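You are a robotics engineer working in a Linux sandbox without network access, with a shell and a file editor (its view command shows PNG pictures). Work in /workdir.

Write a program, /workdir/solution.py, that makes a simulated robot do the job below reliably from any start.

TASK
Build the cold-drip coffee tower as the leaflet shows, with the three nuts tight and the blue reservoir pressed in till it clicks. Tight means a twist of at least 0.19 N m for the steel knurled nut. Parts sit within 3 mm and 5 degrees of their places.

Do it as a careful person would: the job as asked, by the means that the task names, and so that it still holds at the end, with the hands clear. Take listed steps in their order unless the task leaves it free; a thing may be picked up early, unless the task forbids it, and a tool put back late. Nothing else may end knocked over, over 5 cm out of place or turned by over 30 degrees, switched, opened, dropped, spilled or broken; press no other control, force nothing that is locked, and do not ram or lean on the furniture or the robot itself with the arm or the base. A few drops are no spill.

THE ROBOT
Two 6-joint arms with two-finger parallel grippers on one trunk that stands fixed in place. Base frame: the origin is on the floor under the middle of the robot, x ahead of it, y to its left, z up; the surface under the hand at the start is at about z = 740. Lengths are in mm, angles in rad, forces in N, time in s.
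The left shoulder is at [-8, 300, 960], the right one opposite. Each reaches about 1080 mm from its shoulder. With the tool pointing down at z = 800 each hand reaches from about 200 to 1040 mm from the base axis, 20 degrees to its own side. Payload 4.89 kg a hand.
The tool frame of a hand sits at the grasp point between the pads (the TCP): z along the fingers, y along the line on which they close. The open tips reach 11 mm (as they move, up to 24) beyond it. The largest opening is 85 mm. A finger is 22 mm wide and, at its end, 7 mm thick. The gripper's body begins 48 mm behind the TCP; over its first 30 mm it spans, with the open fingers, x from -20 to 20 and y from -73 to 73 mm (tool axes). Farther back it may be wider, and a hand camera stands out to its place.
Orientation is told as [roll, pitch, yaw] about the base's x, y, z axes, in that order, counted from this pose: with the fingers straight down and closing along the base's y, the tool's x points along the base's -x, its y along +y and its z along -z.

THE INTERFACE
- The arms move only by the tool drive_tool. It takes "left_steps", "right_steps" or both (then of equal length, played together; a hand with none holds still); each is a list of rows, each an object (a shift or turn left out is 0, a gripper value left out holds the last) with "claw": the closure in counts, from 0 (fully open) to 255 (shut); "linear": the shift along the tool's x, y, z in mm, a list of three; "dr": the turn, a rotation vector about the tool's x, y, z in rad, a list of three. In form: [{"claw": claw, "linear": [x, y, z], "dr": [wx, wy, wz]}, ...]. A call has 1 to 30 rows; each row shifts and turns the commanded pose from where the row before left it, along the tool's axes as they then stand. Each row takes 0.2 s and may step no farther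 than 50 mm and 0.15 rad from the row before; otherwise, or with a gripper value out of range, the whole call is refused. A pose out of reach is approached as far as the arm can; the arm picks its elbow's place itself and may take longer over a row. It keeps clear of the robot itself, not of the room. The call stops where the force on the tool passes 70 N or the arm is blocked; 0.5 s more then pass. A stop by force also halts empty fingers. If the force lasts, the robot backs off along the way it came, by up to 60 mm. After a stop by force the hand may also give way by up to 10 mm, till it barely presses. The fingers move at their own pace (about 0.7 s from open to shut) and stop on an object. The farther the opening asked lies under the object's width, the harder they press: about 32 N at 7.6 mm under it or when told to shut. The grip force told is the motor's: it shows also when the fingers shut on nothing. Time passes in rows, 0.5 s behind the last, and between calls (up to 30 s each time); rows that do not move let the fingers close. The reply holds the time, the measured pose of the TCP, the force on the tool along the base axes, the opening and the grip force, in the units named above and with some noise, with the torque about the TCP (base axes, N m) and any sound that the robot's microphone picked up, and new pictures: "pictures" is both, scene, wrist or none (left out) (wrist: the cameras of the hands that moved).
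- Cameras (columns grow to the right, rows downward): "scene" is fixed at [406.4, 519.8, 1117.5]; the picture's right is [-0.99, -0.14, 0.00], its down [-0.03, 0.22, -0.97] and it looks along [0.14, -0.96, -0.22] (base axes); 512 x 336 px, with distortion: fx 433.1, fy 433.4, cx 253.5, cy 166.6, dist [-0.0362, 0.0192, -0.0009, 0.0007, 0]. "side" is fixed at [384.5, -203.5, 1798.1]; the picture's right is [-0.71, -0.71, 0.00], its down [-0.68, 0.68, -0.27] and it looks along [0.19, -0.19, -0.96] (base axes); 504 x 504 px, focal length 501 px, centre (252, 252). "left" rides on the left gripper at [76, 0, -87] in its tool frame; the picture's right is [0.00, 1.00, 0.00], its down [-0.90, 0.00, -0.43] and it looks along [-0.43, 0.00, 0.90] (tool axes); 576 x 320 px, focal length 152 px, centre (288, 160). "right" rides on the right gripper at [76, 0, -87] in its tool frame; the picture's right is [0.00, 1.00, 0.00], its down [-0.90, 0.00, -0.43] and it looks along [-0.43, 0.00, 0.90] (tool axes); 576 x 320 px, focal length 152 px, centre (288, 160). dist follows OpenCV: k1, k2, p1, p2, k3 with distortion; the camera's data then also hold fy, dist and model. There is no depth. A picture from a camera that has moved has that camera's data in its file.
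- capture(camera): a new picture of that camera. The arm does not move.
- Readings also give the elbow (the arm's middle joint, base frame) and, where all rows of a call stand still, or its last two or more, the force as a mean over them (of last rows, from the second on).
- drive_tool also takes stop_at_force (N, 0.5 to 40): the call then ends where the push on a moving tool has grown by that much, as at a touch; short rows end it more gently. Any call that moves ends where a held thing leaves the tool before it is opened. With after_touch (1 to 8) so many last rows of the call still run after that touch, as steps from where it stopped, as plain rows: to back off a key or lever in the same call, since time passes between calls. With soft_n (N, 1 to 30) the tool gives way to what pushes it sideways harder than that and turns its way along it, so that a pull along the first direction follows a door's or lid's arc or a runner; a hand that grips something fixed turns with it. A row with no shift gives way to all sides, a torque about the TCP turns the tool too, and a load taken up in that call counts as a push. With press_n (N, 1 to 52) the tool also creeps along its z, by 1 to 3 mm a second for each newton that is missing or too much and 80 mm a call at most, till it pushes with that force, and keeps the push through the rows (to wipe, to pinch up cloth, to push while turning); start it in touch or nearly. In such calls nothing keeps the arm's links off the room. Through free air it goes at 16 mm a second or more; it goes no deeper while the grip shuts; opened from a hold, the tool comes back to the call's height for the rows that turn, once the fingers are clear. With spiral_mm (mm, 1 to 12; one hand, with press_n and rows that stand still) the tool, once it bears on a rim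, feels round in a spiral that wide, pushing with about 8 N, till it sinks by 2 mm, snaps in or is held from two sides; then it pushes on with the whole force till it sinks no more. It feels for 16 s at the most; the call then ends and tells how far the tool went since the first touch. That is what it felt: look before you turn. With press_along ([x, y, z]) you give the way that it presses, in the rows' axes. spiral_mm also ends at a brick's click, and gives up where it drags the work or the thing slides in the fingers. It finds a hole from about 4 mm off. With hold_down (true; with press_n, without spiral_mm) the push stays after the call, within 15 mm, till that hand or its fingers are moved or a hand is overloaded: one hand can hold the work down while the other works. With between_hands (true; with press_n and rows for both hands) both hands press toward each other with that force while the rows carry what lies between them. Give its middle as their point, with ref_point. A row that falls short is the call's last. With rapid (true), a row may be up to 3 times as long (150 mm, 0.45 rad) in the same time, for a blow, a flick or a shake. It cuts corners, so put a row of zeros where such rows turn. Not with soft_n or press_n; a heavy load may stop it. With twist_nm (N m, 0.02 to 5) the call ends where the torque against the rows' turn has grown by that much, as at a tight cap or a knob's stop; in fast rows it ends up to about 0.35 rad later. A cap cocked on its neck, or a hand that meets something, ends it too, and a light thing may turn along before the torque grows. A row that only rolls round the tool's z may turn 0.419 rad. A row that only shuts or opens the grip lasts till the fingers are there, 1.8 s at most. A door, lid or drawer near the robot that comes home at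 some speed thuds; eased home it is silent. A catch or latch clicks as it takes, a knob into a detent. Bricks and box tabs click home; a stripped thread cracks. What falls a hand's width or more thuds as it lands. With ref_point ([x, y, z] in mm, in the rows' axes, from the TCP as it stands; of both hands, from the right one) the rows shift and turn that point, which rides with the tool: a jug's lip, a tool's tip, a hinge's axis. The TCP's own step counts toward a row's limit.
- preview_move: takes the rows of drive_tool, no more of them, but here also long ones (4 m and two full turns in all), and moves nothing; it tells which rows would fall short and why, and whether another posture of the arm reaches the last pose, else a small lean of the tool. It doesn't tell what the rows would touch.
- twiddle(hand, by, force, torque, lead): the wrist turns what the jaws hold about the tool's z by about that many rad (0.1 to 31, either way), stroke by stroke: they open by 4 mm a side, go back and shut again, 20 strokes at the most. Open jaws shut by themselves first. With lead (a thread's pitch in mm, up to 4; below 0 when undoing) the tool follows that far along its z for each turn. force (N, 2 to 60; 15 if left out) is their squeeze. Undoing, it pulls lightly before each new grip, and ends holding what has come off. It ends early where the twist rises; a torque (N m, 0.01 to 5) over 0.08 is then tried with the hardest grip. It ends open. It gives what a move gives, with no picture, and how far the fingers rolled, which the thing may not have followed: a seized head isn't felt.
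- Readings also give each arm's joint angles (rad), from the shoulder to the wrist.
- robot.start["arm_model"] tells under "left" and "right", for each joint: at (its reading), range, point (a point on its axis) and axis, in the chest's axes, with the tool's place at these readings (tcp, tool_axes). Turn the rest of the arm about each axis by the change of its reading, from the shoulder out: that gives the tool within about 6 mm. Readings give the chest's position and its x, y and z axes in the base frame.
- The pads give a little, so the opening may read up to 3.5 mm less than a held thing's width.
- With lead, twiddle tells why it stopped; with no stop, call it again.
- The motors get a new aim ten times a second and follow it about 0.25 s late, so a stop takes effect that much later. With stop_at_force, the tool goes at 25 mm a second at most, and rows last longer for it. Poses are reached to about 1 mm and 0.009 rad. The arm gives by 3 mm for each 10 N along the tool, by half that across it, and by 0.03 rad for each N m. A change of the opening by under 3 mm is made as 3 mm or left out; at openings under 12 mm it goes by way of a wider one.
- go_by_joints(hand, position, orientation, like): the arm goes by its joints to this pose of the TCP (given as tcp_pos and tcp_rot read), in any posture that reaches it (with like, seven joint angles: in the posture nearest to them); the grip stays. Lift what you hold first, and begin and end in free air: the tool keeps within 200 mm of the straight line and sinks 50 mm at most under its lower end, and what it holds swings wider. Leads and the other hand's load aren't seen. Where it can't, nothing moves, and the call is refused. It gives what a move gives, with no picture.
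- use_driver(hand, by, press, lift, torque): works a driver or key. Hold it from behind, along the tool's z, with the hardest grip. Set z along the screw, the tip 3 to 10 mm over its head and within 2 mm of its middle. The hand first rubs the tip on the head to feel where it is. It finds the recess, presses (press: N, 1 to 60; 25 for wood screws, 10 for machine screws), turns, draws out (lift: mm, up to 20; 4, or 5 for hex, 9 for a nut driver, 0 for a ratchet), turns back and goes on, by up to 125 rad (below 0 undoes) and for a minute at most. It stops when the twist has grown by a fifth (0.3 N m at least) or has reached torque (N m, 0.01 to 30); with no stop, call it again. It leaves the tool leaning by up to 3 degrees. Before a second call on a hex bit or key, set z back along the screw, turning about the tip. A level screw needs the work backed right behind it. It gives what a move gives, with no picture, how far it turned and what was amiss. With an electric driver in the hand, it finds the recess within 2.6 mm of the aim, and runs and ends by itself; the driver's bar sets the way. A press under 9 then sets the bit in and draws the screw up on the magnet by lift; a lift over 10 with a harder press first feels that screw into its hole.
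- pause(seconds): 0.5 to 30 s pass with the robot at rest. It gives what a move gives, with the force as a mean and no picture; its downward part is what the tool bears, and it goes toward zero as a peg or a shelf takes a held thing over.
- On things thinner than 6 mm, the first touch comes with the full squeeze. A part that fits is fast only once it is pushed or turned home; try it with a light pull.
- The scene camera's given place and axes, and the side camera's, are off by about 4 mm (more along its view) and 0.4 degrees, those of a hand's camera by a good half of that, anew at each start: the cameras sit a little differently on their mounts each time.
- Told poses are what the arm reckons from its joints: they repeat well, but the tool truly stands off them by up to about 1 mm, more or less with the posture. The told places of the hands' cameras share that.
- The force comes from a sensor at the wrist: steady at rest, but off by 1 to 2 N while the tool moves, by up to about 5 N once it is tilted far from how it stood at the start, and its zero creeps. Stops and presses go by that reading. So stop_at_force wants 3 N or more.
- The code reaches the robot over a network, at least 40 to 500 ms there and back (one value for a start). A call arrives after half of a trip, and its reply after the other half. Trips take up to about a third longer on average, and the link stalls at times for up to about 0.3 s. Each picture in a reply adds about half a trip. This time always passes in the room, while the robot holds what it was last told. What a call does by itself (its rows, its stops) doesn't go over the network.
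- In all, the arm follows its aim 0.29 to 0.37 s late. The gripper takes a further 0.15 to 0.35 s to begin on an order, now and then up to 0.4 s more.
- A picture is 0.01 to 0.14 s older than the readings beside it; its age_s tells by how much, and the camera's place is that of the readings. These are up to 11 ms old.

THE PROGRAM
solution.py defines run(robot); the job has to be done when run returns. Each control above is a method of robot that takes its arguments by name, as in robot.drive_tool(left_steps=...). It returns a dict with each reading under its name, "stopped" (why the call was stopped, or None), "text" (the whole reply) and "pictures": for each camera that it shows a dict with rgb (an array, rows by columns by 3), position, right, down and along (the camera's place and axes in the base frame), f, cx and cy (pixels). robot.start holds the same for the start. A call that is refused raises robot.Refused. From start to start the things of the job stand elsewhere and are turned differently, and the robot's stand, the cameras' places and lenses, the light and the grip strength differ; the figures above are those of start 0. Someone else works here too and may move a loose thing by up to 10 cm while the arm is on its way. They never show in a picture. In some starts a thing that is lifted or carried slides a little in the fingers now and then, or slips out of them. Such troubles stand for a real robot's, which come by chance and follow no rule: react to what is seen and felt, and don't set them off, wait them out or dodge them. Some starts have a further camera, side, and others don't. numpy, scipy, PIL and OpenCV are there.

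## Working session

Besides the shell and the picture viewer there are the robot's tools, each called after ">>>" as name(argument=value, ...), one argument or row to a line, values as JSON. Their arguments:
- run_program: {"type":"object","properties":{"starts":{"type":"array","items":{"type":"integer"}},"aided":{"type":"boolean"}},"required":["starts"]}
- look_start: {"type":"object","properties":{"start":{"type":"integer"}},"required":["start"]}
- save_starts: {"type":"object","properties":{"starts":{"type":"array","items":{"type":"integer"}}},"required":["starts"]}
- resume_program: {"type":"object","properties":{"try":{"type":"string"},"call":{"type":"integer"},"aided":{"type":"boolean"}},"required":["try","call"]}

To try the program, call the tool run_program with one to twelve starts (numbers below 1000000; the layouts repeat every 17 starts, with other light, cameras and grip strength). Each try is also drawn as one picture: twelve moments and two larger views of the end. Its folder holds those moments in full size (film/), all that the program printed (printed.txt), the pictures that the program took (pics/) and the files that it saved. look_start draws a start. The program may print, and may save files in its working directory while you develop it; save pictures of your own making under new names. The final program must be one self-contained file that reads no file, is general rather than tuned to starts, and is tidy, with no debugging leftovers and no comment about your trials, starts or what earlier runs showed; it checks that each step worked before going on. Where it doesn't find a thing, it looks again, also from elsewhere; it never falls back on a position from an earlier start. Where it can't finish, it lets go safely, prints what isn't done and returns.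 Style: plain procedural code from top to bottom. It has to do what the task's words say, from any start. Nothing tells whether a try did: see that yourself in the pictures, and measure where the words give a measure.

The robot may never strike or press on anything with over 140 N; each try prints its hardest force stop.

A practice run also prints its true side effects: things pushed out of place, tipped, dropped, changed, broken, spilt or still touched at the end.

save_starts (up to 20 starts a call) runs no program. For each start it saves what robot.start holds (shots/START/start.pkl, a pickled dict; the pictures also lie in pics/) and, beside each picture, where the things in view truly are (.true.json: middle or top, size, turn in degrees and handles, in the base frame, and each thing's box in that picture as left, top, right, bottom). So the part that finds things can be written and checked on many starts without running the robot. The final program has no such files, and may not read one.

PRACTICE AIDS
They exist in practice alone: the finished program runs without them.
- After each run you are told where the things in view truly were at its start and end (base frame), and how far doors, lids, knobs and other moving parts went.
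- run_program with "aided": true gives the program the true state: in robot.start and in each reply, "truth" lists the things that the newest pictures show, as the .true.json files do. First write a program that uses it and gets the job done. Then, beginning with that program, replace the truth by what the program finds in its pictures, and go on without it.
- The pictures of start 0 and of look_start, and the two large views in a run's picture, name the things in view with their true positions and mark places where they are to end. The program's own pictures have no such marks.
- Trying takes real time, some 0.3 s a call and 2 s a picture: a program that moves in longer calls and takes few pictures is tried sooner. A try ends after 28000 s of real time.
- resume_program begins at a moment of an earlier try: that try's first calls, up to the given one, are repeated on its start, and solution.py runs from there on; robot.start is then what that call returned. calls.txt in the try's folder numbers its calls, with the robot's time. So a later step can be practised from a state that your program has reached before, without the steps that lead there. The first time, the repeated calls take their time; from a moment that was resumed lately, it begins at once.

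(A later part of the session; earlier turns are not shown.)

```bash
cd /workdir && ls runs/020_start39 runs/020_start39/pics | head -80; cut -c1-260 runs/020_start39/log.txt | head -150
```

```text
runs/020_start39:
calls.txt
film
film.png
log.txt
p000.pkl
p001.pkl
p002.pkl
p003.pkl
p004.pkl
p005.pkl
p006.pkl
p007.pkl
p008.pkl
p009.pkl
p010.pkl
p011.pkl
p012.pkl
p013.pkl
p014.pkl
p015.pkl
p016.pkl
p017.pkl
p018.pkl
p019.pkl
p020.pkl
p021.pkl
p022.pkl
p023.pkl
p024.pkl
p025.pkl
p026.pkl
p027.pkl
p028.pkl
p029.pkl
p030.pkl
p031.pkl
p032.pkl
p033.pkl
p034.pkl
p035.pkl
p036.pkl
p037.pkl
p038.pkl
p039.pkl
p040.pkl
p041.pkl
p042.pkl
p043.pkl
p044.pkl
p045.pkl
p046.pkl
p047.pkl
p048.pkl
p049.pkl
p050.pkl
p051.pkl
p052.pkl
p053.pkl
p054.pkl
p055.pkl
p056.pkl
p057.pkl
p058.pkl
p059.pkl
p060.pkl
p061.pkl
p062.pkl
p063.pkl
pics
printed.txt
solution.py
state0.pkl

runs/020_start39/pics:
000_left.json
000_left.png
000_right.json
000_right.png
000_scene.json
sharpness 0.61 255.0
search bar1.19 rac0.92 res1.06t90 spr1.09 dri1.18 sle1.20 sle1.10 sle1.09 sle1.07 sle1.06 sle1.02 pla1.14 pla1.08 cov1.19 car0.98 cyl0.93 fil0.97 nut0.92 nut0.91 nut0.89 []
== step 0 call 23
carafe final 0 10/7 [ 750. -364.  740.] tilt 0 t=35
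  pic 10
  confirm 0.56 0.56 0.70 [-0.1 -0.1 -0. ]
  pic 11
  confirm 0.52 0.52 0.83 [-0.1  0.  -0.1]
  grip gap 55.5 of 56 [ 0.6  -0.15  0.36]
  pic 12
  in hand 0.23 [0.2 0.  0.2]
  pic 13
  in hand 0.21 [-0.  0. -0.]
  tower 0.18 [-0.4  0.2 -0.1] [-0.001  0.001  0.   ]
  pic 14
  pic 15
  pic 16
  tower 0.15 [-0.3 -0.1  0. ] [-0.001 -0.001  0.012]
  tower 0.28 [-0.3 -0.2  0.5] [-0.002 -0.002 -0.   ]
  pic 17
  in hand 0.19 [-0.   0.1 -0. ]
  tower 0.39 [ 3.8 -1.2  0.2] [ 0.004 -0.    -0.013]
  pic 18
  pic 19
  pic 20
  tower 0.20 [-0.1  1.4  0.5] [0.003 0.    0.013]
  tower 0.39 [-0.  -0.1 -0. ] [-0.001 -0.001 -0.006]
!! carafe: the tower is not seen where it should be
!! carafe: stopped in row 18 (right hand): the held thing left the tool; the commanded pose is now the measured one
  pic 21
  pic 22
  pic 23
!! carafe: stopped in row 30 (right hand): the force on the tool passed its limit at 70 N (the readings are from after the stop); the commanded pose is now the measured one
  pic 24
  pic 25
  pic 26
  pic 27
  pic 28
  pic 29
  pic 30
search bar1.15 rac0.89 res1.10t90 spr1.12 dri1.18 sle1.15 sle1.14 sle1.04 sle1.02 sle1.00 sle0.97 pla1.11 pla1.07 cov1.15 cyl0.95 nut0.91 nut0.89 nut0.88 car0.69t90 ['filter']
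  pic 31
  pic 32
  pic 33
  pic 34
search bar1.15 rac0.89 res1.10t90 spr1.12 dri1.18 sle1.15 sle1.14 sle1.04 sle1.02 sle1.00 sle0.97 pla1.11 pla1.07 cov1.15 cyl0.95 nut0.91 nut0.89 nut0.88 car0.69t90 ['filter']
  pic 35
  pic 36
!! carafe: stopped in row 15 (right hand): the force on the tool passed its limit at 76 N (the readings are from after the stop); the commanded pose is now the measured one
!! carafe: stopped in row 5 (right hand): the force on the tool passed its limit at 78 N (the readings are from after the stop); the commanded pose is now the measured one
!! carafe: stopped in row 4 (right hand): the force on the tool passed its limit at 91 N (the readings are from after the stop); the commanded pose is now the measured one
  pic 37
  pic 38
  pic 39
  pic 40
  pic 41
  pic 42
  pic 43
search bar1.18 rac0.89 res1.10t90 spr1.11 dri1.19 sle1.15 sle1.13 sle1.03 sle1.01 sle0.99 sle0.99 pla1.12 pla1.07 cov1.14 cyl0.94 nut0.89 nut0.89 nut0.85 ['carafe', 'filter']
!! carafe: stopped in row 9 (right hand): the force on the tool passed its limit at 86 N (the readings are from after the stop); the commanded pose is now the measured one
!! carafe: stopped in row 3 (right hand): the force on the tool passed its limit at 85 N (the readings are from after the stop); the commanded pose is now the measured one
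!! carafe: stopped in row 5 (right hand): the force on the tool passed its limit at 83 N (the readings are from after the stop); the commanded pose is now the measured one
  pic 44
  pic 45
  pic 46
  pic 47
  pic 48
  pic 49
  pic 50
search bar1.17 rac0.89 res1.10t90 spr1.11 dri1.17 sle1.14 sle1.14 sle1.04 sle1.02 sle0.99 sle0.99 pla1.12 pla1.08 cov1.17 cyl0.94 nut0.91 nut0.89 nut0.88 ['carafe', 'filter']
  pic 51
  pic 52
  pic 53
  pic 54
search bar1.17 rac0.89 res1.10t90 spr1.11 dri1.17 sle1.14 sle1.14 sle1.04 sle1.02 sle0.99 sle0.99 pla1.12 pla1.08 cov1.17 cyl0.94 nut0.91 nut0.89 nut0.88 ['carafe', 'filter']
  pic 55
  pic 56
  pic 57
  pic 58
  pic 59
  pic 60
  pic 61
search bar1.16 rac0.88 res1.10t90 spr1.12 dri1.19 sle1.15 sle1.14 sle1.05 sle1.04 sle1.00 sle0.99 pla1.12 pla1.07 cov1.17 cyl0.94 nut0.92 nut0.90 nut0.87 car0.65 ['filter']
  pic 62
  pic 63
!! carafe: stopped in row 3 (right hand): the force on the tool passed its limit at 90 N (the readings are from after the stop); the commanded pose is now the measured one
!! Giving up: the carafe could not be fitted. Not fitted: carafe, sleeve, sleeve, sleeve, plate, cylinder, filter, spreader, sleeve, sleeve, sleeve, plate, nut, nut, nut, dripper, reservoir, cover.
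```

```bash
cd /workdir && cat src/00_head.py src/05_parts.py src/10_arm.py src/20_move.py src/25_route.py
```

```text
"""Builds the cold-drip coffee tower with the right arm, guided by its wrist camera and force sensor."""
from functools import lru_cache
from itertools import product

import cv2
import numpy as np
from scipy.ndimage import gaussian_filter, map_coordinates
from scipy.optimize import least_squares
from scipy.sparse.csgraph import dijkstra
from scipy.spatial import ConvexHull
from scipy.spatial.transform import Rotation

UP = np.array([0.0, 0.0, 1.0])
TABLE = 740.0
POINTING_DOWN = np.diag([-1.0, 1.0, -1.0])


class Trouble(Exception):
    """A step did not work out."""


# ---------------------------------------------------------------- frames

def frame(position=(0, 0, 0), axes=None):
    result = np.eye(4)
    result[:3, 3] = position
    if axes is not None:
        result[:3, :3] = axes
    return result


def turn(vector):
    return Rotation.from_rotvec(vector).as_matrix()


def turn_vector(axes):
    return Rotation.from_matrix(axes).as_rotvec()


def unit(vector):
    return vector / np.maximum(np.linalg.norm(vector, axis=-1, keepdims=True), 1e-9)


def carry(pose, points):
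    """Takes points from a pose's own frame to the outer frame."""
    return np.asarray(points, float) @ pose[:3, :3].T + pose[:3, 3]


def shifted(pose, shift):
    return frame(pose[:3, 3] + shift, pose[:3, :3])


def spun(pose, degrees):
    """The pose turned about its own z."""
    return pose @ frame(axes=turn(np.radians(degrees) * UP))


def tool_axes(yaw, lean):
    """Fingers down and turned by yaw; a positive lean (degrees) lowers the camera's side."""
    return turn(np.radians(yaw) * UP) @ turn([0, -np.radians(lean), 0]) @ POINTING_DOWN


def axes_along(axis):
    """The least turn that takes z to this axis."""
    cross = np.cross(UP, unit(axis))
    if np.linalg.norm(cross) < 1e-6:
        return np.eye(3) if axis[2] > 0 else np.diag([1.0, -1.0, -1.0])
    return turn(unit(cross) * np.arctan2(np.linalg.norm(cross), unit(axis)[2]))


def between(start, end, share):
    return frame(start[:3, 3] + share * (end[:3, 3] - start[:3, 3]),
                 start[:3, :3] @ turn(share * turn_vector(start[:3, :3].T @ end[:3, :3])))


def apart(one, other):
    """Distance in mm and angle in rad between two poses."""
    return np.linalg.norm(one[:3, 3] - other[:3, 3]), np.linalg.norm(turn_vector(one[:3, :3].T @ other[:3, :3]))


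def line(start, end, step=12.0, angle=0.08):
    """Poses along the straight way from start to end, without the start."""
    distance, rotation = apart(start, end)
    count = int(np.ceil(max(distance / step, rotation / angle, 1e-6)))
    return [between(start, end, (k + 1) / count) for k in range(count)]


# ---------------------------------------------------------------- the kit

# Turned parts, the right way up: their steps (radius, from, to) and the mouths of their bores (radius, height).
STEPS = {
    "carafe": [(28, 0, 72)],
    "sleeve": [(8, 0, 84)],
    "cylinder": [(11.5, 0, 16), (25, 16, 62)],
    "filter": [(20.3, 0, 6), (2.7, 6, 25), (5.8, 25, 35)],
    "spreader": [(20, 0, 6.5), (26, 6.5, 18)],
    "nut": [(7.5, 0, 9), (12.3, 9, 19)],
    "dripper": [(2.3, 0, 11), (10.5, 11, 24), (17, 24, 41.5)],
    "reservoir": [(8, 0, 12), (28, 12, 78)],
    "cover": [(22, 0, 6.5), (29, 6.5, 12), (8.8, 12, 27.5)]}
MOUTHS = {"sleeve": [(5.0, 0), (5.0, 84)], "spreader": [(20.7, 18)], "nut": [(3.8, 0), (3.8, 19)], "dripper": [(8.6, 41.5)],
          "reservoir": [(25, 78)]}
SQUAT = ("nut", "spreader")
CYLINDER_BORE = 22.0
SPIGOTS = {"cylinder": 16, "dripper": 24, "reservoir": 12}
ROD_CIRCLE, ROD_TOP, BASE_TOP = 56.0, 226.5, 20.2
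ARMS = [spun(frame(), angle) @ frame([ROD_CIRCLE, 0, 0]) for angle in (0, 120, 240)]
BAR_HOLES = [frame([x, 0, 0]) for x in (-85, 0, 85)]
RACK_PEGS = [frame([x, y, 0]) for x in (-47, 0, 47) for y in (-27.5, 27.5)]
KIT = ["bar", "rack", "carafe", "cylinder", "filter", "spreader", "dripper", "reservoir", "cover"] \
    + 6 * ["sleeve"] + 2 * ["plate"] + 3 * ["nut"]


def block(pose, half_sizes):
    return {"round": False, "pose": pose, "half": np.array(half_sizes, float)}


def drum(pose, radius, low, high, bore=-np.inf):
    return {"round": True, "pose": pose @ frame([0, 0, (low + high) / 2]), "bore": bore,
            "half": np.array([radius, radius, (high - low) / 2])}


SOLIDS = {kind: [drum(frame(), *step) for step in steps] for kind, steps in STEPS.items()}
SOLIDS["plate"] = [drum(frame(), 31.3, 0, 12)] + [drum(arm, 13.4, 0, 12) for arm in ARMS] \
    + [block(arm @ frame([-16, 0, 6]), (16, 13.4, 6)) for arm in ARMS]
SOLIDS["tower"] = [drum(frame(), 74.9, 0, BASE_TOP)] + [drum(arm, 4, BASE_TOP, ROD_TOP) for arm in ARMS]
SOLIDS["bar"] = [block(frame([0, 0, 13]), (112.5, 24, 13))]
SOLIDS["rack"] = [block(frame([0, 0, 6]), (62.3, 42.3, 6))]
HOLES = {kind: [(frame([0, 0, height]), radius) for radius, height in MOUTHS.get(kind, [])] for kind in SOLIDS}
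HOLES["plate"] = [(shifted(place, height * UP), radius) for height in (0, 12)
                  for place, radius in [(frame(), 12.7)] + [(arm, 4.7) for arm in ARMS]]
HOLES["tower"] = [(frame(BASE_TOP * UP), 29.3)]
HOLES["bar"] = [(shifted(hole, 26 * UP), radius) for hole, radius in zip(BAR_HOLES, (12.5, 8.8, 12.5))]


def solids_at(kind, pose):
    return [dict(solid, pose=pose @ solid["pose"]) for solid in SOLIDS[kind]]


def distance_to(solid, points):
    local = np.abs((points - solid["pose"][:3, 3]) @ solid["pose"][:3, :3])
    if solid["round"]:
        radial = np.hypot(local[..., 0], local[..., 1])
        over = np.stack([np.maximum(radial - solid["half"][1], solid["bore"] - radial), local[..., 2] - solid["half"][2]], -1)
    else:
        over = local - solid["half"]
    return np.linalg.norm(np.maximum(over, 0), axis=-1) + np.minimum(over.max(-1), 0)


def first_hit(solid, eye, points, grown=0.0):
    """At which share of the way from the eye to each point the solid begins; infinite where it is missed."""
    axes, half = solid["pose"][:3, :3], solid["half"] + grown
    start, way = (eye - solid["pose"][:3, 3]) @ axes, (points - eye) @ axes + 1e-9
    near, far = (-np.sign(way) * half - start) / way, (np.sign(way) * half - start) / way
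    if solid["round"]:
        square = (way[..., :2] ** 2).sum(-1)
        middle = -(way[..., :2] @ start[:2]) / square
        spread = middle ** 2 - (start[:2] @ start[:2] - half[0] ** 2) / square
        spread = np.where(spread > 0, np.sqrt(np.abs(spread)), -1.0)
        near[..., :2], far[..., :2] = (middle - spread)[..., None], (middle + spread)[..., None]
    near, far = near.max(-1), far.min(-1)
    return np.where((near < far) & (far > 0), near, np.inf)


def ring(radius, spacing=3.0):
    """Unit vectors round a circle of this radius."""
    angles = np.linspace(0, 2 * np.pi, int(np.clip(2 * np.pi * radius / spacing, 12, 72)), endpoint=False)
    return np.c_[np.cos(angles), np.sin(angles), 0 * angles]


def creases(kind):
    """Points on the sharp edges of a kind of thing, each with the edge's direction and the way out of the thing."""
    rows = []
    for solid in SOLIDS[kind]:
        length, width, height = solid["half"]
        if solid["round"]:
            out = ring(length)
            rim = out * length
        else:
            sides = [([x, sign * width, 0], [0, sign, 0]) for sign in (-1, 1) for x in np.arange(2 - length, length, 4)] \
                + [([sign * length, y, 0], [sign, 0, 0]) for sign in (-1, 1) for y in np.arange(2 - width, width, 4)]
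            rim, out = np.array(sides, float).transpose(1, 0, 2)
        for sign in (-1, 1):
            beside = carry(solid["pose"], rim + 0.5 * out + sign * (height - 0.5) * UP)
            bare = np.min([distance_to(other, beside) for other in SOLIDS[kind]], 0) > 0.1
            ways = out @ solid["pose"][:3, :3].T
            rows.append(np.stack([carry(solid["pose"], rim + sign * height * UP), np.cross(UP, ways), ways], 1)[bare])
    for place, radius in HOLES[kind]:
        out = ring(radius, 2.0)
        rows.append(np.stack([place[:3, 3] + radius * out, np.cross(UP, out), -out], 1))
    return np.concatenate(rows)


CREASES = {kind: creases(kind) for kind in SOLIDS}


def outline(kind, pose, eye):
    """The edge points of a thing that face the eye, with their directions and ways out."""
    rows, local_eye = [CREASES[kind]], carry(np.linalg.inv(pose), eye)
    for solid in SOLIDS[kind]:
        radius, _, height = solid["half"]
        toward = (local_eye - solid["pose"][:3, 3]) * [1, 1, 0]
        share = radius / max(np.linalg.norm(toward), 1e-6)
        if solid["round"] and share < 0.9 and kind != "plate":
            levels = np.linspace(1.5 - height, height - 1.5, int(min(2 * height / 3 + 1, 36)))[:, None]
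            for sign in (-1, 1):
                out = share * unit(toward) + sign * np.sqrt(1 - share ** 2) * np.cross(UP, unit(toward))
                points = solid["pose"][:3, 3] + radius * out + levels * UP
                rows.append(np.stack([points, 0 * points + UP, 0 * points + out], 1))
    rows = np.concatenate(rows)
    seen = np.min([first_hit(solid, local_eye, rows[:, 0], -0.25) for solid in SOLIDS[kind]], 0) >= 1
    for place, radius in HOLES[kind] if kind == "plate" else ():
        rim = rows[:, 0] - place[:3, 3]
        far_face = rim + (local_eye - rows[:, 0]) * 12 / max(abs(local_eye[2] - place[2, 3]), 12)
        seen |= (np.linalg.norm(rim, axis=1) < radius + 0.1) & (np.linalg.norm(far_face[:, :2], axis=1) < radius - 0.5)
    rows = rows[seen] @ pose[:3, :3].T
    return rows[:, 0] + pose[:3, 3], rows[:, 1], rows[:, 2]


# ---------------------------------------------------------------- the arm's shape and reach

SHOULDER = np.array([60.0, -420.0, 960.0])
UPPER_ARM, FOREARM, WRIST_SIDE, WRIST_LINK, HAND = 425.0, 392.0, 134.0, 100.0, 242.0
JOINT_LOW = np.array([-2.6, -1.55, 0.22, -1.11, 0.2, -3.04])
JOINT_HIGH = np.array([1.5, 1.9, 2.77, 4.66, 2.58, 3.04])


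def leeway(joints):
    """How far, as a rough length, the arm is from the ends of its joints' travel and from its own shoulder."""
    lift, elbow, pitch = joints.T[1:4]
    reach = UPPER_ARM * np.sin(lift) + FOREARM * np.sin(lift + elbow)
    travel_left = np.minimum(joints - JOINT_LOW, JOINT_HIGH - joints).min(1)
    return np.min([150 * travel_left, reach - 50, reach + WRIST_LINK * np.cos(lift + elbow - pitch) - 80], 0)


def joints_for(poses):
    """The right arm's six joint angles for each tool pose; NaN where it is out of reach."""
    poses = np.reshape(poses, (-1, 4, 4))
    x, z = poses[:, :3, 0], poses[:, :3, 2]
    wrist = poses[:, :3, 3] - HAND * z - SHOULDER
    with np.errstate(invalid="ignore"):
        pan = np.arctan2(wrist[:, 1], wrist[:, 0]) - np.arcsin(WRIST_SIDE / np.hypot(wrist[:, 0], wrist[:, 1]))
        out = np.stack([np.cos(pan), np.sin(pan), 0 * pan], 1)
        side = np.cross(UP, out)
        link = unit(np.cross(z, side))
        end = wrist - WRIST_LINK * link
        reach, height = (end * out).sum(1), end[:, 2]
        elbow = np.arccos((reach ** 2 + height ** 2 - UPPER_ARM ** 2 - FOREARM ** 2) / (2 * UPPER_ARM * FOREARM))
        lift = np.arctan2(reach, height) - np.arctan2(FOREARM * np.sin(elbow), UPPER_ARM + FOREARM * np.cos(elbow))
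        pitch = lift + elbow - np.arctan2(-link[:, 2], (link * out).sum(1))
        swing = np.arccos((z * side).sum(1))
        roll = np.arctan2((x * np.cross(link, z)).sum(1), -(x * link).sum(1))
        joints = np.stack([pan, lift, elbow, pitch, swing, roll], 1)
        joints[~(leeway(joints) > 0)] = np.nan
    return joints


def arm_points(joints):
    """Elbow, forearm's end, the wrist's two bends, the arm's sideways axis and the tool poses for rows of angles."""
    pan, lift, elbow, pitch, swing, roll = np.reshape(joints, (-1, 6)).T[:, :, None]
    out = np.concatenate([np.cos(pan), np.sin(pan), 0 * pan], 1)
    side = np.cross(UP, out)
    bend = SHOULDER + 7 * side + UPPER_ARM * (np.sin(lift) * out + np.cos(lift) * UP)
    end = bend + FOREARM * (np.sin(lift + elbow) * out + np.cos(lift + elbow) * UP)
    link = np.cos(lift + elbow - pitch) * out - np.sin(lift + elbow - pitch) * UP
    knuckle = end + (WRIST_SIDE - 7) * side
    wrist = knuckle + WRIST_LINK * link
    z = np.sin(swing) * np.cross(side, link) + np.cos(swing) * side
    x = -np.cos(roll) * link + np.sin(roll) * np.cross(link, z)
    poses = np.tile(np.eye(4), (len(x), 1, 1))
    poses[:, :3] = np.stack([x, np.cross(z, x), z, wrist + HAND * z], 2)
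    return bend, end, knuckle, wrist, side, poses


def arm_balls(joints):
    """Balls (x, y, z, radius) that cover the arm's links with a margin."""
    bend, end, knuckle, wrist, side, poses = arm_points(joints)
    link, z = unit(wrist - knuckle), poses[:, :3, 2]
    rods = [(bend, bend + 140 * side, 72, 3), (bend, end, 52, 12), (end - 20 * side, knuckle, 52, 6),
            (knuckle - 10 * link, wrist + 10 * link, 52, 5), (wrist - 20 * z, wrist + 60 * z, 48, 4)]
    balls = [np.c_[a + share * (b - a), np.full(len(a), radius)]
             for a, b, radius, count in rods for share in np.linspace(0, 1, count)]
    return np.stack(balls, 1)


def finger_tip(opening):
    """How far the finger tips reach beyond the TCP."""
    return np.sqrt(57.15 ** 2 - (opening / 2 - 5.5) ** 2) - 32.9


def box_balls(low, high, radius, step):
    """Balls along the faces of a box, inside it."""
    ticks = [np.linspace(a + radius, b - radius, int(np.ceil(max(b - a - 2 * radius, 0) / step)) + 1)
             for a, b in zip(low, high)]
    grid = np.stack(np.meshgrid(*ticks, indexing="ij"), -1).reshape(-1, 3)
    grid = grid[((grid == grid.min(0)) | (grid == grid.max(0))).any(1)]
    return np.c_[grid, np.full(len(grid), radius)]


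def link_balls(start, end, half_width):
    """Balls for a flat finger link that runs between two (y, z) points."""
    count = int(np.hypot(*np.subtract(end, start)) / 6) + 2
    return np.array([[x, y, z, 7.0] for y, z in np.linspace(start, end, count) for x in (6 - half_width, half_width - 6)])


@lru_cache(maxsize=64)
def hand_balls(opening):
    """Balls that cover the gripper and its camera, in the tool frame."""
    pad, tip = opening / 2, finger_tip(opening)
    crank = 0.8 * (1 - opening / 85) - 0.12
    knuckle, heel = (pad + 7.7, tip - 47), (pad + 28, tip - 53)
    crank_end = (31 + 32 * np.cos(crank), -86 + 32 * np.sin(crank))
    finger = np.concatenate([
        box_balls((-11, pad, tip - 37.5), (11, pad + 7.4, tip), 1.0, 5.5),
        box_balls((-8, pad + 7.5, tip - 44), (8, pad + 13.5, tip - 7.5), 3.0, 6),
        link_balls(knuckle, heel, 14), link_balls(heel, crank_end, 14), link_balls(crank_end, (31, -86), 8),
        link_balls(knuckle, (13.2, -80), 17), link_balls((13.2, -72), (13.2, -80), 20),
        link_balls((0, -56), (15, -56), 12), link_balls((15, -56), (36, -85), 12)])
    camera = box_balls((-15, -15, -15), (15, 15, 15), 4.0, 8)
    camera[:, :3] = camera[:, :3] @ turn([0, -0.444, 0]).T + [82.5, 0, -101]
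    ring = [[31 * np.cos(a), 31 * np.sin(a), z, 9.0] for a in np.linspace(0, 2 * np.pi, 20, False) for z in (-110, -122)]
    trunk = [[0, 0, z, 41.0] for z in (-142, -155, -170)] + [[0, 0, -69, 20.0], [0, 0, -90, 27.0], [0, 0, -115, 36.0]]
    stalk = [[x, 0, -147 + 0.47 * x, 8.0] for x in (42, 50, 58, 66)]
    return np.concatenate([finger, finger * [1, -1, 1, 1], camera, ring, trunk, stalk,
                           box_balls((-55, -18, -126), (-29, 18, -86), 3.0, 7)])


def clearance(poses, balls, solids, enough=25.0):
    """For each tool pose, the least room that the solids and its own limits leave the arm with these balls on its tool."""
    poses = np.reshape(poses, (-1, 4, 4))
    joints = joints_for(poses)
    good = ~np.isnan(joints[:, 0])
    result = np.full(len(poses), -99.0)
    if not good.any():
        return result
    poses = poses[good]
    hand = balls[:, :3] @ poses[:, :3, :3].transpose(0, 2, 1) + poses[:, None, :3, 3]
    arm = arm_balls(joints[good])
    radii = np.tile(np.r_[balls[:, 3], arm[0, :, 3]], len(poses))
    centres = np.concatenate([hand, arm[..., :3]], 1).reshape(-1, 3)
    lows, highs = (np.ascontiguousarray(centres.T + sign * (radii + enough), np.float32) for sign in (-1, 1))
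    lowest_corner, highest_corner = lows.min(1), highs.max(1)
    gaps = np.full(len(radii), enough)
    for solid in solids:
        extent = np.abs(solid["pose"][:3, :3]) @ solid["half"]
        low, high = solid["pose"][:3, 3] - extent, solid["pose"][:3, 3] + extent
        if (low < highest_corner).all() and (high > lowest_corner).all():
            near = np.nonzero(((lows < np.float32(high)[:, None]) & (highs > np.float32(low)[:, None])).all(0))[0]
            if len(near):
                gaps[near] = np.minimum(gaps[near], distance_to(solid, centres[near]) - radii[near])
    result[good] = np.minimum(gaps.reshape(len(poses), -1).min(1), leeway(joints[good]))
    return result


# ---------------------------------------------------------------- moving

def tool_pose(reply, hand="right"):
    return frame(reply[hand + "_tcp_pos"],
                 Rotation.from_euler("xyz", reply[hand + "_tcp_rot"]).as_matrix() @ POINTING_DOWN)


def here(job):
    return tool_pose(job["reply"])


def force(job):
    return np.array(job["reply"].get("right_mean force", job["reply"]["right_force"]), float)


def gap(job):
    return job["reply"]["right_finger_gap"]


def claw_for(opening):
    return int(np.clip(round(255 * (1 - opening / 85)), 0, 255))


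def rows_through(start, poses):
    rows = []
    for pose in poses:
        step = np.linalg.inv(start) @ pose
        rows.append({"linear": step[:3, 3].tolist(), "dr": turn_vector(step[:3, :3]).tolist()})
        start = pose
    return rows


def drive(job, rows, **options):
    """Plays rows on the right arm and tells why it was stopped, if it was.

    The commanded pose is never told, so it is reckoned along, and drawn toward the measured one the farther it goes."""
    for first in range(0, len(rows), 30):
        job["reply"] = job["robot"].drive_tool(right_steps=rows[first:first + 30], **options)
        job["heard"] += str(job["reply"].get("heard", ""))
        aims = [job["aim"]]
        for row in rows[first:first + 30]:
            aims.append(aims[-1] @ frame(row.get("linear", (0, 0, 0)), turn(row.get("dr", (0, 0, 0)))))
        if job["reply"]["stopped"]:
            way = [pose for start, end in zip(aims, aims[1:]) for pose in [start] + line(start, end, 0.3, 0.01)]
            aims.append(min(way, key=lambda pose: np.dot(apart(pose, here(job)), [1, 100])))
        gone, off = np.dot(apart(aims[0], aims[-1]), [1, 100]), np.dot(apart(aims[-1], here(job)), [1, 100])
        job["aim"] = between(aims[-1], here(job), 1.0 if off > 3 else min(0.3 * (gone > 0.01) + gone / 200, 0.8))
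        if job["reply"]["stopped"]:
            break
    return job["reply"]["stopped"]


def follow(job, poses, rest=0, **options):
    """Goes through the poses in free air."""
    stopped = drive(job, rows_through(job["aim"], poses) + [{}] * rest, **options)
    if stopped:
        raise Trouble(stopped)


def move(job, goal, step=45.0, rest=0, **options):
    follow(job, line(job["aim"], goal, step, 0.14), rest, **options)


def nudged(job, shift):
    return shifted(job["aim"], shift)


def set_opening(job, opening):
    drive(job, [{"claw": claw_for(opening)}])


def joint_line(start, end):
    """Poses, a row apart, along which all joints turn evenly from start to end."""
    first, last = joints_for([start, end])
    if np.isnan(first + last).any():
        return None
    fine = arm_points(np.linspace(first, last, 21))[-1]
    steps = np.array([apart(a, b) for a, b in zip(fine, fine[1:])])
    count = int(np.ceil(20 * max((steps / [42, 0.135]).max(), 1e-6)))
    return list(arm_points(np.linspace(first, last, count + 1))[-1][1:-1]) + [end]


def finely(start, poses):
    """The same way with poses close enough together for a check of clearance."""
    return [between(a, b, share) for a, b in zip([start] + poses, poses) for share in (1 / 3, 2 / 3, 1)]


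def find_route(start, goal, balls, solids, room=12.0):
    """The shortest clear way over a net of stopovers; its links are checked only when they are wanted."""
    end_rooms = np.minimum(clearance([start, goal], balls, solids, room) - 0.5, room)
    stops = [shifted(end, height * UP - back * end[:3, 2]) for end in (start, goal)
             for height, back in ((30, 0), (70, 0), (0, 50), (130, 0), (70, 70), (220, 0), (320, 0))]
    random = np.random.default_rng(0)
    for count in (12, 60, 200):
        for _ in range(count):
            middle = between(start, goal, random.uniform(0, 1))
            axes = middle[:3, :3] @ turn(random.normal(0, 0.35, 3))
            stops.append(frame(middle[:3, 3] + random.normal([0, 40, 130], 80),
                               axes if random.uniform() < 0.6 else tool_axes(random.uniform(-120, 120), 0)))
        nodes = [start, goal] + [pose for pose, free in zip(stops, clearance(stops, balls, solids)) if free > room + 2]
        angles, places = joints_for(nodes), np.array(nodes)[:, :3, 3]
        if np.isnan(angles).any():
            return None
        cost = np.linalg.norm(places[:, None] - places, axis=2) + 150 * np.abs(angles[:, None] - angles).max(2) + 30
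        links = {}
        for _ in range(3 * count + 40):
            before = dijkstra(cost, indices=0, return_predecessors=True)[1]
            if before[1] < 0:
                break
            chain = [1]
            while chain[0] != 0:
                chain.insert(0, before[chain[0]])
            for a, b in zip(chain, chain[1:]):
                if (a, b) not in links:
                    way = joint_line(nodes[a], nodes[b])
                    fine = finely(nodes[a], way)
                    wanted = np.full(len(fine), room)
                    for end in {a, b} & {0, 1}:
                        away = np.array([np.dot(apart(pose, nodes[end]), [1, 100]) for pose in fine])
                        wanted = np.minimum(wanted, end_rooms[end] + 0.15 * np.maximum(away - 10, 0))
                    if (clearance(fine, balls, solids, room + 1) < wanted).any():
                        cost[a, b] = cost[b, a] = 0
                        break
                    links[a, b] = way
            else:
                return [links[link] for link in zip(chain, chain[1:])]
    return None


def way_up(pose, balls, solids):
    """The pose straight above this one where there first is room; the pose itself if rising does not help."""
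    column = [shifted(pose, height * UP) for height in range(0, 300, 10)]
    rooms = clearance(column, balls, solids, 13)
    top = np.argmax(rooms > 12)
    return column[top] if top and rooms[:top + 1].min() > min(rooms[0], 3) - 1.5 else pose


def travel(job, goal, rest=0, opening=None):
    """Goes to the goal round everything that is known to stand in the way."""
    if opening is not None:
        set_opening(job, opening)
    balls, solids = carried_balls(job), solids_of(job)
    start, end = way_up(job["aim"], balls, solids), way_up(goal, balls, solids)
    legs = find_route(start, end, balls, solids)
    if legs is None:
        raise Trouble("no clear way")
    legs = [line(job["aim"], start, 20)] * (start is not job["aim"]) + legs + [line(end, goal, 15)] * (end is not goal)
    follow(job, [pose for leg in legs for pose in leg + leg[-1:]][:-1], rest)
```

```bash
cd /workdir && cat src/30_see.py src/40_world.py src/45_look.py
```

```text
# ---------------------------------------------------------------- pictures

CAMERA = frame([75.75, 0, -87.1], np.array([[0, -0.9029, -0.4298], [1, 0, 0], [0, -0.4298, 0.9029]]))
# Edges of one open finger in the tool frame; they show how the camera really sits on its mount.
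FINGER_EDGES = np.array([
    [-10.98, 42.63, 5.12, -10.99, 42.6, -23.32], [7.56, 42.63, 10.5, -2.41, 42.55, 10.51],
    [9.55, 14.59, -48.52, 9.45, 9.29, -48.47], [13.56, 30.9, -47.43, 13.54, 21.9, -57.98],
    [17.61, 30.31, -66.42, 16.98, 39.16, -56.14], [-11.13, 61.29, -42.07, -13.68, 61.04, -56.12],
    [11.62, 70.99, -64.24, 11.81, 73.43, -43.65], [7.02, 66.78, -33.76, 6.81, 62.68, -32.06],
    [7.02, 55.71, -21.23, 6.78, 55.9, -12.2]]).reshape(-1, 2, 3)
BLUR_BIAS = 0.35  # pixels by which blur may make a thing look wider or slimmer all round


def project(view, points):
    """Columns and rows of points in a view; points behind the camera land far outside."""
    local = (points - view["pose"][:3, 3]) @ view["pose"][:3, :3]
    return np.where(local[..., 2:] > 5, view["f"] * local[..., :2] / np.maximum(local[..., 2:], 5), 1e4) + view["middle"]


def sample(image, pixels, how=cv2.INTER_LINEAR):
    """The image at these (column, row) places; zero outside."""
    flat = pixels.reshape(-1, 2).astype(np.float32)
    padded = np.resize(flat, ((len(flat) // 256 + 1) * 256, 2)).reshape(-1, 256, 2)
    values = cv2.remap(image, padded, None, how).reshape((-1,) + image.shape[2:])
    return values[:len(flat)].reshape(pixels.shape[:-1] + image.shape[2:])


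def lens_of(picture):
    return {"f": picture["f"], "middle": np.array([picture["cx"], picture["cy"]]) - 0.5}


def find_mount(pictures):
    """The camera's true pose on the tool, from where the open fingers show in its pictures."""
    grey = gaussian_filter(np.mean([picture["rgb"].mean(2) for picture in pictures], 0), 0.7)
    ends = np.concatenate([FINGER_EDGES, (FINGER_EDGES * [1, -1, 1])[:, ::-1]])
    points = ends[:, :1] + np.linspace(0, 1, 7)[:, None] * (ends[:, 1:] - ends[:, :1])

    def mount(error):
        return CAMERA @ frame(error[:3], turn(error[3:6] / 1000))

    def expected(error):
        pixels = project(dict(lens_of(pictures[0]), pose=mount(error)), points)
        return pixels, unit(pixels[:, -1:] - pixels[:, :1])[..., ::-1] * [-1, 1]

    def misfit(error, found):
        pixels, normals = expected(error)
        return np.r_[(((found - pixels) * normals).sum(-1) - error[6]).ravel() / 0.25, error / [2, 2, 4, 3, 3, 3, 0.3]]

    def settle(error):
        for reach in (12, 6, 4, 2, 2):
            pixels, normals = expected(error)
            offsets = np.arange(-reach, reach + 0.01, 0.1)
            across = pixels[:, :, None] + normals[:, :, None] * offsets[:, None]
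            rise = np.gradient(map_coordinates(grey, [across[..., 1], across[..., 0]], mode="nearest"), axis=-1)
            result = least_squares(misfit, error, loss="soft_l1", args=(pixels + normals * offsets[rise.argmax(-1)][..., None],))
            error = result.x
        return result

    starts = [[0, down, ahead, 0, 0, 0, 0] for down in (-2.5, 0, 2.5) for ahead in (-8, -4, 0, 4, 8)]
    return mount(min((settle(np.array(start, float)) for start in starts), key=lambda result: result.cost).x)


def make_view(picture, mount, opening):
    """A picture with the camera's true pose and a mask of what the gripper leaves open."""
    told = frame(picture["position"], np.stack([picture["right"], picture["down"], picture["along"]], 1))
    view = dict(lens_of(picture), pose=mount, rgb=cv2.GaussianBlur(picture["rgb"].astype(np.float32), (0, 0), 0.6))
    view["open"] = np.zeros(picture["rgb"].shape[:2], np.uint8)
    view["open"][3:-3, 3:-3] = 1
    balls = hand_balls(round(min(opening, 85)))
    depths = (balls[:, :3] - mount[:3, 3]) @ mount[:3, 2]
    for pixel, radius, depth in zip(project(view, balls[:, :3]), balls[:, 3], depths):
        if depth > radius + 12:
            size = view["f"] * (radius + 3) / depth
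            cv2.circle(view["open"], tuple(np.round(pixel).astype(int).tolist()), int(size + 1), 0, -1)
    slot = [[-11, side * min(opening / 2 - 1.5, 10), z] for side, z in ((1, 40), (1, -34), (-1, -34), (-1, 40))]
    if opening > 8:
        cv2.fillConvexPoly(view["open"], np.round(project(view, np.array(slot))).astype(np.int32), 1)
    view["free"] = view["open"]
    view["pose"] = told @ np.linalg.inv(CAMERA) @ mount
    return view


def in_sight(view, points, screens):
    """Which points the view shows, past the gripper and these solids."""
    shown = sample(view["open"], project(view, points), cv2.INTER_NEAREST) > 0
    if shown.any():
        eye, middle = view["pose"][:3, 3], points[shown].mean(0)
        size = np.linalg.norm(points[shown] - middle, axis=1).max()
        for solid in screens:
            toward = solid["pose"][:3, 3] - eye
            foot = np.clip(toward @ (middle - eye) / np.sum((middle - eye) ** 2), 0, 1) * (middle - eye)
            if np.linalg.norm(toward - foot) < size + np.linalg.norm(solid["half"]):
                shown &= first_hit(solid, eye, points, -0.3) >= 1
    return shown


def edges_across(view, pixels, normals, reach):
    """Offsets (in pixels) and strengths of the edges met along the normals; a change of hue outweighs a shadow."""
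    offsets = np.arange(-reach - 1, reach + 1.01, 0.5)
    colours = sample(view["rgb"], pixels[:, None] + offsets[:, None] * normals[:, None], cv2.INTER_CUBIC)
    change, level = colours[:, 2:] - colours[:, :-2], colours[:, 1:-1] + 4
    brighter = (change * unit(level)).sum(-1)
    size = np.sqrt(np.maximum(16 * (change ** 2).sum(-1) - 15 * brighter ** 2, 0))
    before, peak, after = size[:, :-2], size[:, 1:-1], size[:, 2:]
    found = (peak > before) & (peak >= after)
    nudge = np.where(found, 0.25 * (before - after) / np.minimum(before + after - 2 * peak, -1e-6), 0)
    contrast = peak / (np.linalg.norm(level[:, 1:-1], axis=-1) + 40)
    return offsets[2:-2] + nudge, found * contrast ** 2 / (contrast ** 2 + 0.07 ** 2)


def border_across(view, material, pixels, normals, reach):
    """Where, along outward normals, a material ends, judged by how much of it lies on them."""
    across = pixels[:, None] + np.arange(0.5 - reach, reach)[:, None] * normals[:, None]
    free = sample(view["free"], across, cv2.INTER_NEAREST)
    filled = np.minimum(1.5 * sample(view["shows"][material], across), 1)
    return ((filled - 0.5) * free).sum(1, keepdims=True), free.mean(1, keepdims=True) ** 4


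def on_silhouette(kind, pose, eye, points, ways):
    """For edge points, the points just beside them as the eye sees it, and whether those are off the thing."""
    beside = points + 3.0 * unit(ways - unit(points - eye) * (ways * unit(points - eye)).sum(1, keepdims=True))
    return beside, np.isinf(np.min([first_hit(solid, eye, beside, 1.5) for solid in solids_at(kind, pose)], 0))


def evidence_for(views, members, screens, reach, material):
    """For the members' edge points in all views: the edges found near them and how a shift or turn would move them."""
    rows = []
    for view, (kind, pose) in product(views, members):
        eye = view["pose"][:3, 3]
        points, directions, ways = outline(kind, pose, eye)
        shown = in_sight(view, points, screens)
        if material:
            shown &= on_silhouette(kind, pose, eye, points, ways)[1]
        if shown.sum() >= 8:
            points = points[shown]
            pixels = project(view, points)
            normals = unit(project(view, points + 0.1 * directions[shown]) - pixels)[:, ::-1] * [-1, 1]
            pull = np.einsum("nij,nj->ni", project(view, points[:, None] + 0.1 * np.eye(3)) - pixels[:, None], normals) / 0.1
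            sign = np.where((pull * ways[shown]).sum(1, keepdims=True) < 0, -1, 1)
            normals, pull = sign * normals, sign * pull
            found = border_across(view, material, pixels, normals, reach) if material \
                else edges_across(view, pixels, normals, reach)
            rows.append(found + (np.c_[pull, np.cross(points - middle_of(*members[0]), pull)],))
    return [np.concatenate(column) for column in zip(*rows)]


def fit(views, kind, pose, freedom, screens=(), reaches=(5, 3, 2), material=None, company=()):
    """Moves a thing till its edges lie on those in the pictures, and tells how well they do, from 0 to 1.

    Each row of freedom is a shift and a turn by which the thing may well be off. With a material, its patches
    are matched instead, which is rougher but works from farther off. Things in its company move with it."""
    score, total, start = 0.0, np.zeros(len(freedom) + 1), np.linalg.inv(pose)
    for reach in reaches:
        others = [(thing["kind"], pose @ start @ thing["pose"]) for thing in company]
        own = [solid for member in [(kind, pose)] + others for solid in solids_at(*member)] if company else []
        evidence = evidence_for(views, [(kind, pose)] + others, list(screens) + own, reach, material)
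        if not evidence:
            return pose, 0.0
        offsets, strengths, pulls = evidence
        pulls, step = np.c_[pulls @ freedom.T, np.full(len(pulls), BLUR_BIAS)], np.zeros(len(total))
        offsets = offsets - BLUR_BIAS * total[-1]
        for width in [reach] if material else np.geomspace(reach / 2, max(reach / 5, 0.5), 6):
            weights = strengths * np.exp(-0.5 * ((offsets - (pulls @ step)[:, None]) / width) ** 2)
            weights /= weights.sum(1, keepdims=True) + 0.3
            trust = (4.0 if material else 0.25) / width ** 2
            step = np.linalg.solve(trust * pulls.T * weights.sum(1) @ pulls + np.eye(len(step)),
                                   trust * pulls.T @ (weights * offsets).sum(1) - total)
        total += step
        motion, middle = step[:-1] @ freedom, middle_of(kind, pose)
        pose = frame(middle + motion[:3], turn(motion[3:])) @ shifted(pose, -middle)
        score = (strengths * np.exp(-0.5 * ((offsets - (pulls @ step)[:, None]) / 0.6) ** 2)).max(1).mean()
    return pose, score


SLIDING = np.diag([5.0, 5, 0, 0, 0, 0.1])[[0, 1, 5]]
TUMBLING = np.diag([5.0, 5, 5, 0.15, 0.15, 0.15])




# ---------------------------------------------------------------- what stands where

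SAFE_HEIGHT = TABLE + 112
ROBOT_BODY = [block(frame([0, 0, 400]), (180, 600, 400)), block(frame([0, 0, 950]), (190, 250, 200))]


def built(job):
    """The base and what has been fitted to it, in that order."""
    return [thing for thing in job["things"] if thing.get("placed")]


def loose_things(job):
    return [thing for thing in others(job["things"], [job["held"]]) if not thing.get("placed")]


def loose_parts(job):
    return [thing for thing in loose_things(job) if thing["kind"] not in FURNITURE]


def missing(job):
    kinds = list(KIT)
    for thing in job["things"][1:]:
        kinds.remove(thing["kind"])
    return kinds


def others(things, without):
    return [thing for thing in things if not any(thing is other for other in without)]


def forget(job, things):
    job["things"] = others(job["things"], things)


def bench_top(foot):
    return block(frame(foot + [150, 0, -100]), (510, 900, 100))


def room_solids(job):
    """The walls, the leaflet, the next kit with its leaflet and its tall axle, and the robot's body."""
    foot = job["home"]
    leaflets = [job.get("leaflet", frame(foot + [LEAFLET_FOOT - 12, -170, 0])), frame(foot + [LEAFLET_FOOT - 6, 400, 0])]
    return ROBOT_BODY + [block(frame(foot + [0, WALL - 100, 260]), (2000, 100, 1000)),
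                         block(frame(foot + [500, 0, 260]), (100, 2000, 1000)), drum(frame(foot + [212, 159, 0]), 16, 0, 155)] \
        + [block(leaflet @ frame(axes=turn([0, 0.465, 0])) @ frame([22, 0, 155]), (22, 220, 160)) for leaflet in leaflets] \
        + [block(frame(foot + [NEIGHBOUR[0] + 260, NEIGHBOUR[1] + 300 + back, 0]), (260, 300, height))
           for back, height in ((0, 45), (60, 100), (140, 170))]


def surroundings(job, without=(), tight=False):
    """The solids round some things: those that may be passed closely, and those that are given more room."""
    firm, loose = [bench_top(job["home"])], room_solids(job)
    for thing in others(job["things"], without):
        if thing.get("placed") and thing["kind"] == "cylinder":
            firm.append(drum(thing["pose"], *STEPS["cylinder"][1], bore=CYLINDER_BORE))
        else:
            (firm if tight or thing.get("placed") or thing["kind"] in ("plate", "bar") else loose).extend(solids_for([thing]))
    return firm, loose


def solids_of(job):
    """What is kept clear of on the way: the room, the tower, and all the space that loose things may fill."""
    return room_solids(job) + [bench_top(job["home"] + (SAFE_HEIGHT - 14 - TABLE) * UP)] + solids_for(built(job))


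def screens_of(job, thing):
    """What may hide a thing from the camera; the filter shows through the cylinder."""
    return solids_for(other for other in others(job["things"], [thing])
                      if (thing["kind"], other["kind"]) != ("filter", "cylinder") or not other.get("placed"))


def skin_points(kind):
    if kind not in STEPS:
        return CREASES[kind][::2, 0]
    return np.concatenate([radius * ring(radius, 9) + z * UP for radius, low, high in STEPS[kind]
                           for z in np.linspace(low, high, int((high - low) / 12) + 2)])


def loaded_balls(opening, kind=None, pose_in_tool=None):
    """Balls that cover the hand and what it holds."""
    if kind is None:
        return hand_balls(round(opening))
    points = carry(pose_in_tool, skin_points(kind))
    return np.concatenate([hand_balls(round(opening)), np.c_[points, np.ones(len(points))]])


def carried_balls(job):
    held = job["held"]
    return loaded_balls(min(gap(job), 85), *([held["kind"], held["in_tool"]] if held else []))


def rise_to_safety(tool, balls):
    """How far the tool has to rise till all of it is above the loose things."""
    return max(SAFE_HEIGHT - (carry(tool, balls[:, :3])[:, 2] - balls[:, 3]).min(), 0)


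# ---------------------------------------------------------------- looking

# Where the tool goes to see the whole bench: its place from the tower's foot, its yaw and its lean.
SURVEY = [(150, -185, 180, 0, -6), (70, -185, 160, 0, 0), (-20, -185, 160, 0, 0), (-110, -185, 160, 0, 0),
          (-180, -200, 150, 0, -22), (-180, -20, 150, 0, -22), (-140, 60, 160, 0, 0), (-20, 0, 290, 0, 0), (120, -20, 290, 0, 0)]
BENCH_SPOTS = [(-240, -320), (-40, -320), (160, -320), (-240, -130), (160, -130), (-200, 70), (160, 50), (-40, -140)]


def tower_pose(job):
    return job["things"][0]["pose"]


def snap(job):
    return job["robot"].capture(camera="right")["pictures"]["right"]


def view_of(job, picture, opening):
    view = make_view(picture, job["mount"], opening)
    tell_materials(view, job["mat"], job.get("home"))
    return view


def look(job):
    job["view"] = view_of(job, snap(job), gap(job))
    return job["view"]


def find_tower(job):
    """Finds the base from high above, and gives the pictures taken for it."""
    pictures = []
    move(job, nudged(job, max(1080 - here(job)[2, 3], 0) * UP))
    for y in (-330, -180):
        for x in (480, 620, 760):
            move(job, frame([x, y, 1080], tool_axes(0, 0)), rest=2)
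            pictures.append(snap(job))
        job["mount"] = find_mount(pictures)
        job["mat"] = mat_colour([make_view(picture, job["mount"], 85) for picture in pictures], (450, -560), (780, -250))
        floor = floor_grid((380, -480), (920, y + 330), CELL)
        found = search([view_of(job, picture, 85) for picture in pictures], ["tower"], floor, np.ones(floor.shape[:2]), [])
        if found and (found[0]["score"] > 0.75 or y > -330):
            job.update(things=[dict(found[0], placed=True)], home=found[0]["pose"][:3, 3])
            return pictures
    raise Trouble("the base with its rods is not in sight")


def survey_pictures(job):
    pictures = []
    set_opening(job, 85)
    for x, y, z, yaw, lean in SURVEY:
        for higher in (0, 60, 140):
            goal = frame(job["home"] + [x, y, z + higher], tool_axes(yaw, lean))
            if clearance(goal, hand_balls(85), solids_of(job))[0] > 12:
                travel(job, goal, rest=2)
                pictures.append(snap(job))
                break
    return pictures


def find_leaflet(views, home):
    """The pose of the leaflet's foot: the line on the bench where its bright paper begins."""
    x, y = np.meshgrid(np.arange(-35.0, 36), np.arange(-180, 181, 6))
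    lines = []
    for foot in (spun(frame(home + [LEAFLET_FOOT, -170, 0]), yaw) for yaw in np.arange(-4, 4.1, 0.5)):
        points, rise = carry(foot, np.stack([x, y, 0 * x], -1)), 0
        for view in views:
            pixels = project(view, points)
            slope = np.gradient(np.log(sample(view["rgb"], pixels).mean(-1) + 20), axis=1)
            rise = rise + (np.clip(slope, -0.05, 0.05) * sample(view["open"], pixels, cv2.INTER_NEAREST)).sum(0)
        lines.append((rise.max(), foot @ frame([x[0, np.argmax(rise)], 0, 0])))
    return max(lines, key=lambda found: found[0])[1]


def search_area(job, views, low, high, doubted):
    """Seeks the doubted things, and those that are missing, between two corners on the table."""
    forget(job, doubted)
    floor = floor_grid(low, high, CELL)
    allowed = on_bench(job["home"], floor)
    job["things"] += search(views, missing(job), floor, allowed, job["things"], doubted)
    note("search", describe(job), missing(job))  # dev


def search_bench(job, views):
    foot = job["home"][:2]
    search_area(job, views, foot + [BENCH_FRONT, WALL], foot + [LEAFLET_FOOT + 20, 220], loose_things(job))


def survey(job):
    search_bench(job, [view_of(job, picture, 85) for picture in survey_pictures(job)])


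def first_survey(job):
    """Learns the camera's mount and sharpness, the light and the exact places of tower and leaflet, and finds the parts."""
    pictures = find_tower(job)
    pictures += survey_pictures(job)
    job["mount"] = find_mount(pictures)
    foot = job["home"][:2]
    job["mat"] = mat_colour([make_view(picture, job["mount"], 85) for picture in pictures], foot + [-300, -370], foot + [240, 85])
    views = [view_of(job, picture, 85) for picture in pictures]
    job["things"][0]["pose"], job["sharpness"] = fit(views, "tower", tower_pose(job), SLIDING, (), (5, 3, 2, 2))
    job["leaflet"] = find_leaflet(views, job["home"])
    note("sharpness", round(job["sharpness"], 2), np.round(job["leaflet"][0, 3] - foot[0]))  # dev
    search_bench(job, views)


def viewpoints(job, target, count):
    """Poses of the tool that show a point from close by and from different sides."""
    poses, rays, screens = [], [], solids_for(built(job))
    balls = carried_balls(job)
    for axes in (tool_axes(yaw, lean) for yaw in range(-150, 151, 30) for lean in (-20, 15, 40)):
        eye_height = rise_to_safety(frame(-axes @ CAMERA[:3, 3], axes), balls) + 2
        for across, down in ((0, -0.25), (-0.7, -0.2), (0.7, -0.2), (0, -0.6)):
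            ray = unit(axes @ CAMERA[:3, :3] @ [across, down, 1])
            for farther in (0, 70) if ray[2] < -0.4 else ():
                distance = max((target[2] - eye_height) / ray[2], 120) + farther
                poses.append(frame(target - distance * ray - axes @ CAMERA[:3, 3], axes))
                rays.append(distance * ray)
    poses, rays = np.array(poses), np.array(rays)
    hidden = np.min([first_hit(solid, target, target - rays, 8) for solid in screens], 0) < 1
    worth = np.where(clearance(poses, balls, solids_of(job), 14) > 12.5, 1.0, 0) * np.where(hidden, 50, 130) \
        / np.linalg.norm(rays, axis=1)
    joints, last, chosen, novelty = np.nan_to_num(joints_for(poses)), joints_for(here(job))[0], [], np.ones(len(poses))
    for _ in range(count):
        index = np.argmax(worth * novelty / (1 + 0.12 * np.abs(joints - np.nan_to_num(last)).max(1)))
        if worth[index] > 0:
            chosen.append(poses[index])
        novelty, last = np.minimum(novelty, np.linalg.norm(unit(rays) - unit(rays[index]), axis=1)), joints[index]
    return chosen


def look_around(job, target, count):
    if not job["held"]:
        set_opening(job, 85)
    views = []
    for pose in viewpoints(job, target, count):
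        travel(job, pose, rest=2)
        views.append(look(job))
    return views


def search_near(job, spot, count=4):
    """Takes a close look round a spot, and seeks anew all that was thought to be there."""
    spot = np.array([spot[0], spot[1], TABLE + 25])
    views = look_around(job, spot, count)
    doubted = [thing for thing in loose_parts(job) if np.linalg.norm((middle_of(thing["kind"], thing["pose"]) - spot)[:2]) < 70]
    known = len(job["things"]) - len(doubted)
    search_area(job, views, spot[:2] - 140, spot[:2] + 140, doubted)
    for thing in job["things"][known:]:
        thing["inspected"] = np.linalg.norm((middle_of(thing["kind"], thing["pose"]) - spot)[:2]) < 70


def find_missing(job, kinds):
    """Looks over the bench, and then into each part of it, till no thing of these kinds is missing."""
    if set(kinds) & set(missing(job)):
        survey(job)
    for spot in BENCH_SPOTS:
        if set(kinds) & set(missing(job)):
            search_near(job, job["home"][:2] + spot, 3)


def past_load(job, view):
    """The view without the part that the held thing takes up."""
    if not job["held"]:
        return view
    pose = view["pose"] @ np.linalg.inv(job["mount"]) @ job["held"]["in_tool"]
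    return dict(view, open=view["open"] * (1 - covered_by(view, job["held"]["kind"], pose)))


def fit_tower(job, views, shift, angle, reaches, moved=frame()):
    """The motion that lays all that is built on the pictures, and how well it does."""
    base, *parts = [dict(thing, pose=moved @ thing["pose"]) for thing in built(job)]
    stack = [thing for thing in parts if thing["kind"] in ("plate", "sleeve")]
    freedom, screens = np.diag([shift, shift, 0.7, 0.003, 0.003, angle]), solids_for(others(parts, stack) + loose_things(job))
    pose, score = fit([past_load(job, view) for view in views], "tower", base["pose"], freedom, screens, reaches, company=stack)
    note(f"  tower {score:.2f}", np.round(pose[:3, 3] - base["pose"][:3, 3], 1), np.round(turn_vector(pose[:3, :3] @ base["pose"][:3, :3].T), 3))  # dev
    return pose @ np.linalg.inv(tower_pose(job)), score


def shift_tower(job, motion):
    """Lets all that is built follow a motion, as far as that runs along the table."""
    old = tower_pose(job)
    middle = carry(motion @ old, 100 * UP)
    new = frame([*middle[:2], TABLE], turn(turn_vector(motion[:3, :3]) * UP) @ old[:3, :3])
    for thing in built(job):
        thing["pose"] = new @ np.linalg.inv(old) @ thing["pose"]


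def measure_tower(job):
    """Looks at the tower from three sides to learn exactly how it stands, since its base can slide."""
    views = look_around(job, carry(tower_pose(job), 130 * UP), 3)
    motion, score = fit_tower(job, views, 4.0, 0.05, (6, 4, 2, 2))
    if score < 0.7 * job["sharpness"]:
        floor = floor_grid(tower_pose(job)[:2, 3] - 130, tower_pose(job)[:2, 3] + 130, CELL)
        for found in search(views, ["tower"], floor, np.ones(floor.shape[:2]), []):
            pose = min(same_poses("tower", found["pose"]), key=lambda pose: apart(pose, tower_pose(job))[1])
            other = fit_tower(job, views, 4.0, 0.05, (6, 4, 2, 2), pose @ np.linalg.inv(tower_pose(job)))
            motion, score = max((motion, score), other, key=lambda result: result[1])
    if score < 0.45 * job["sharpness"]:
        raise Trouble("the tower cannot be made out")
    shift_tower(job, motion)
    return views
```

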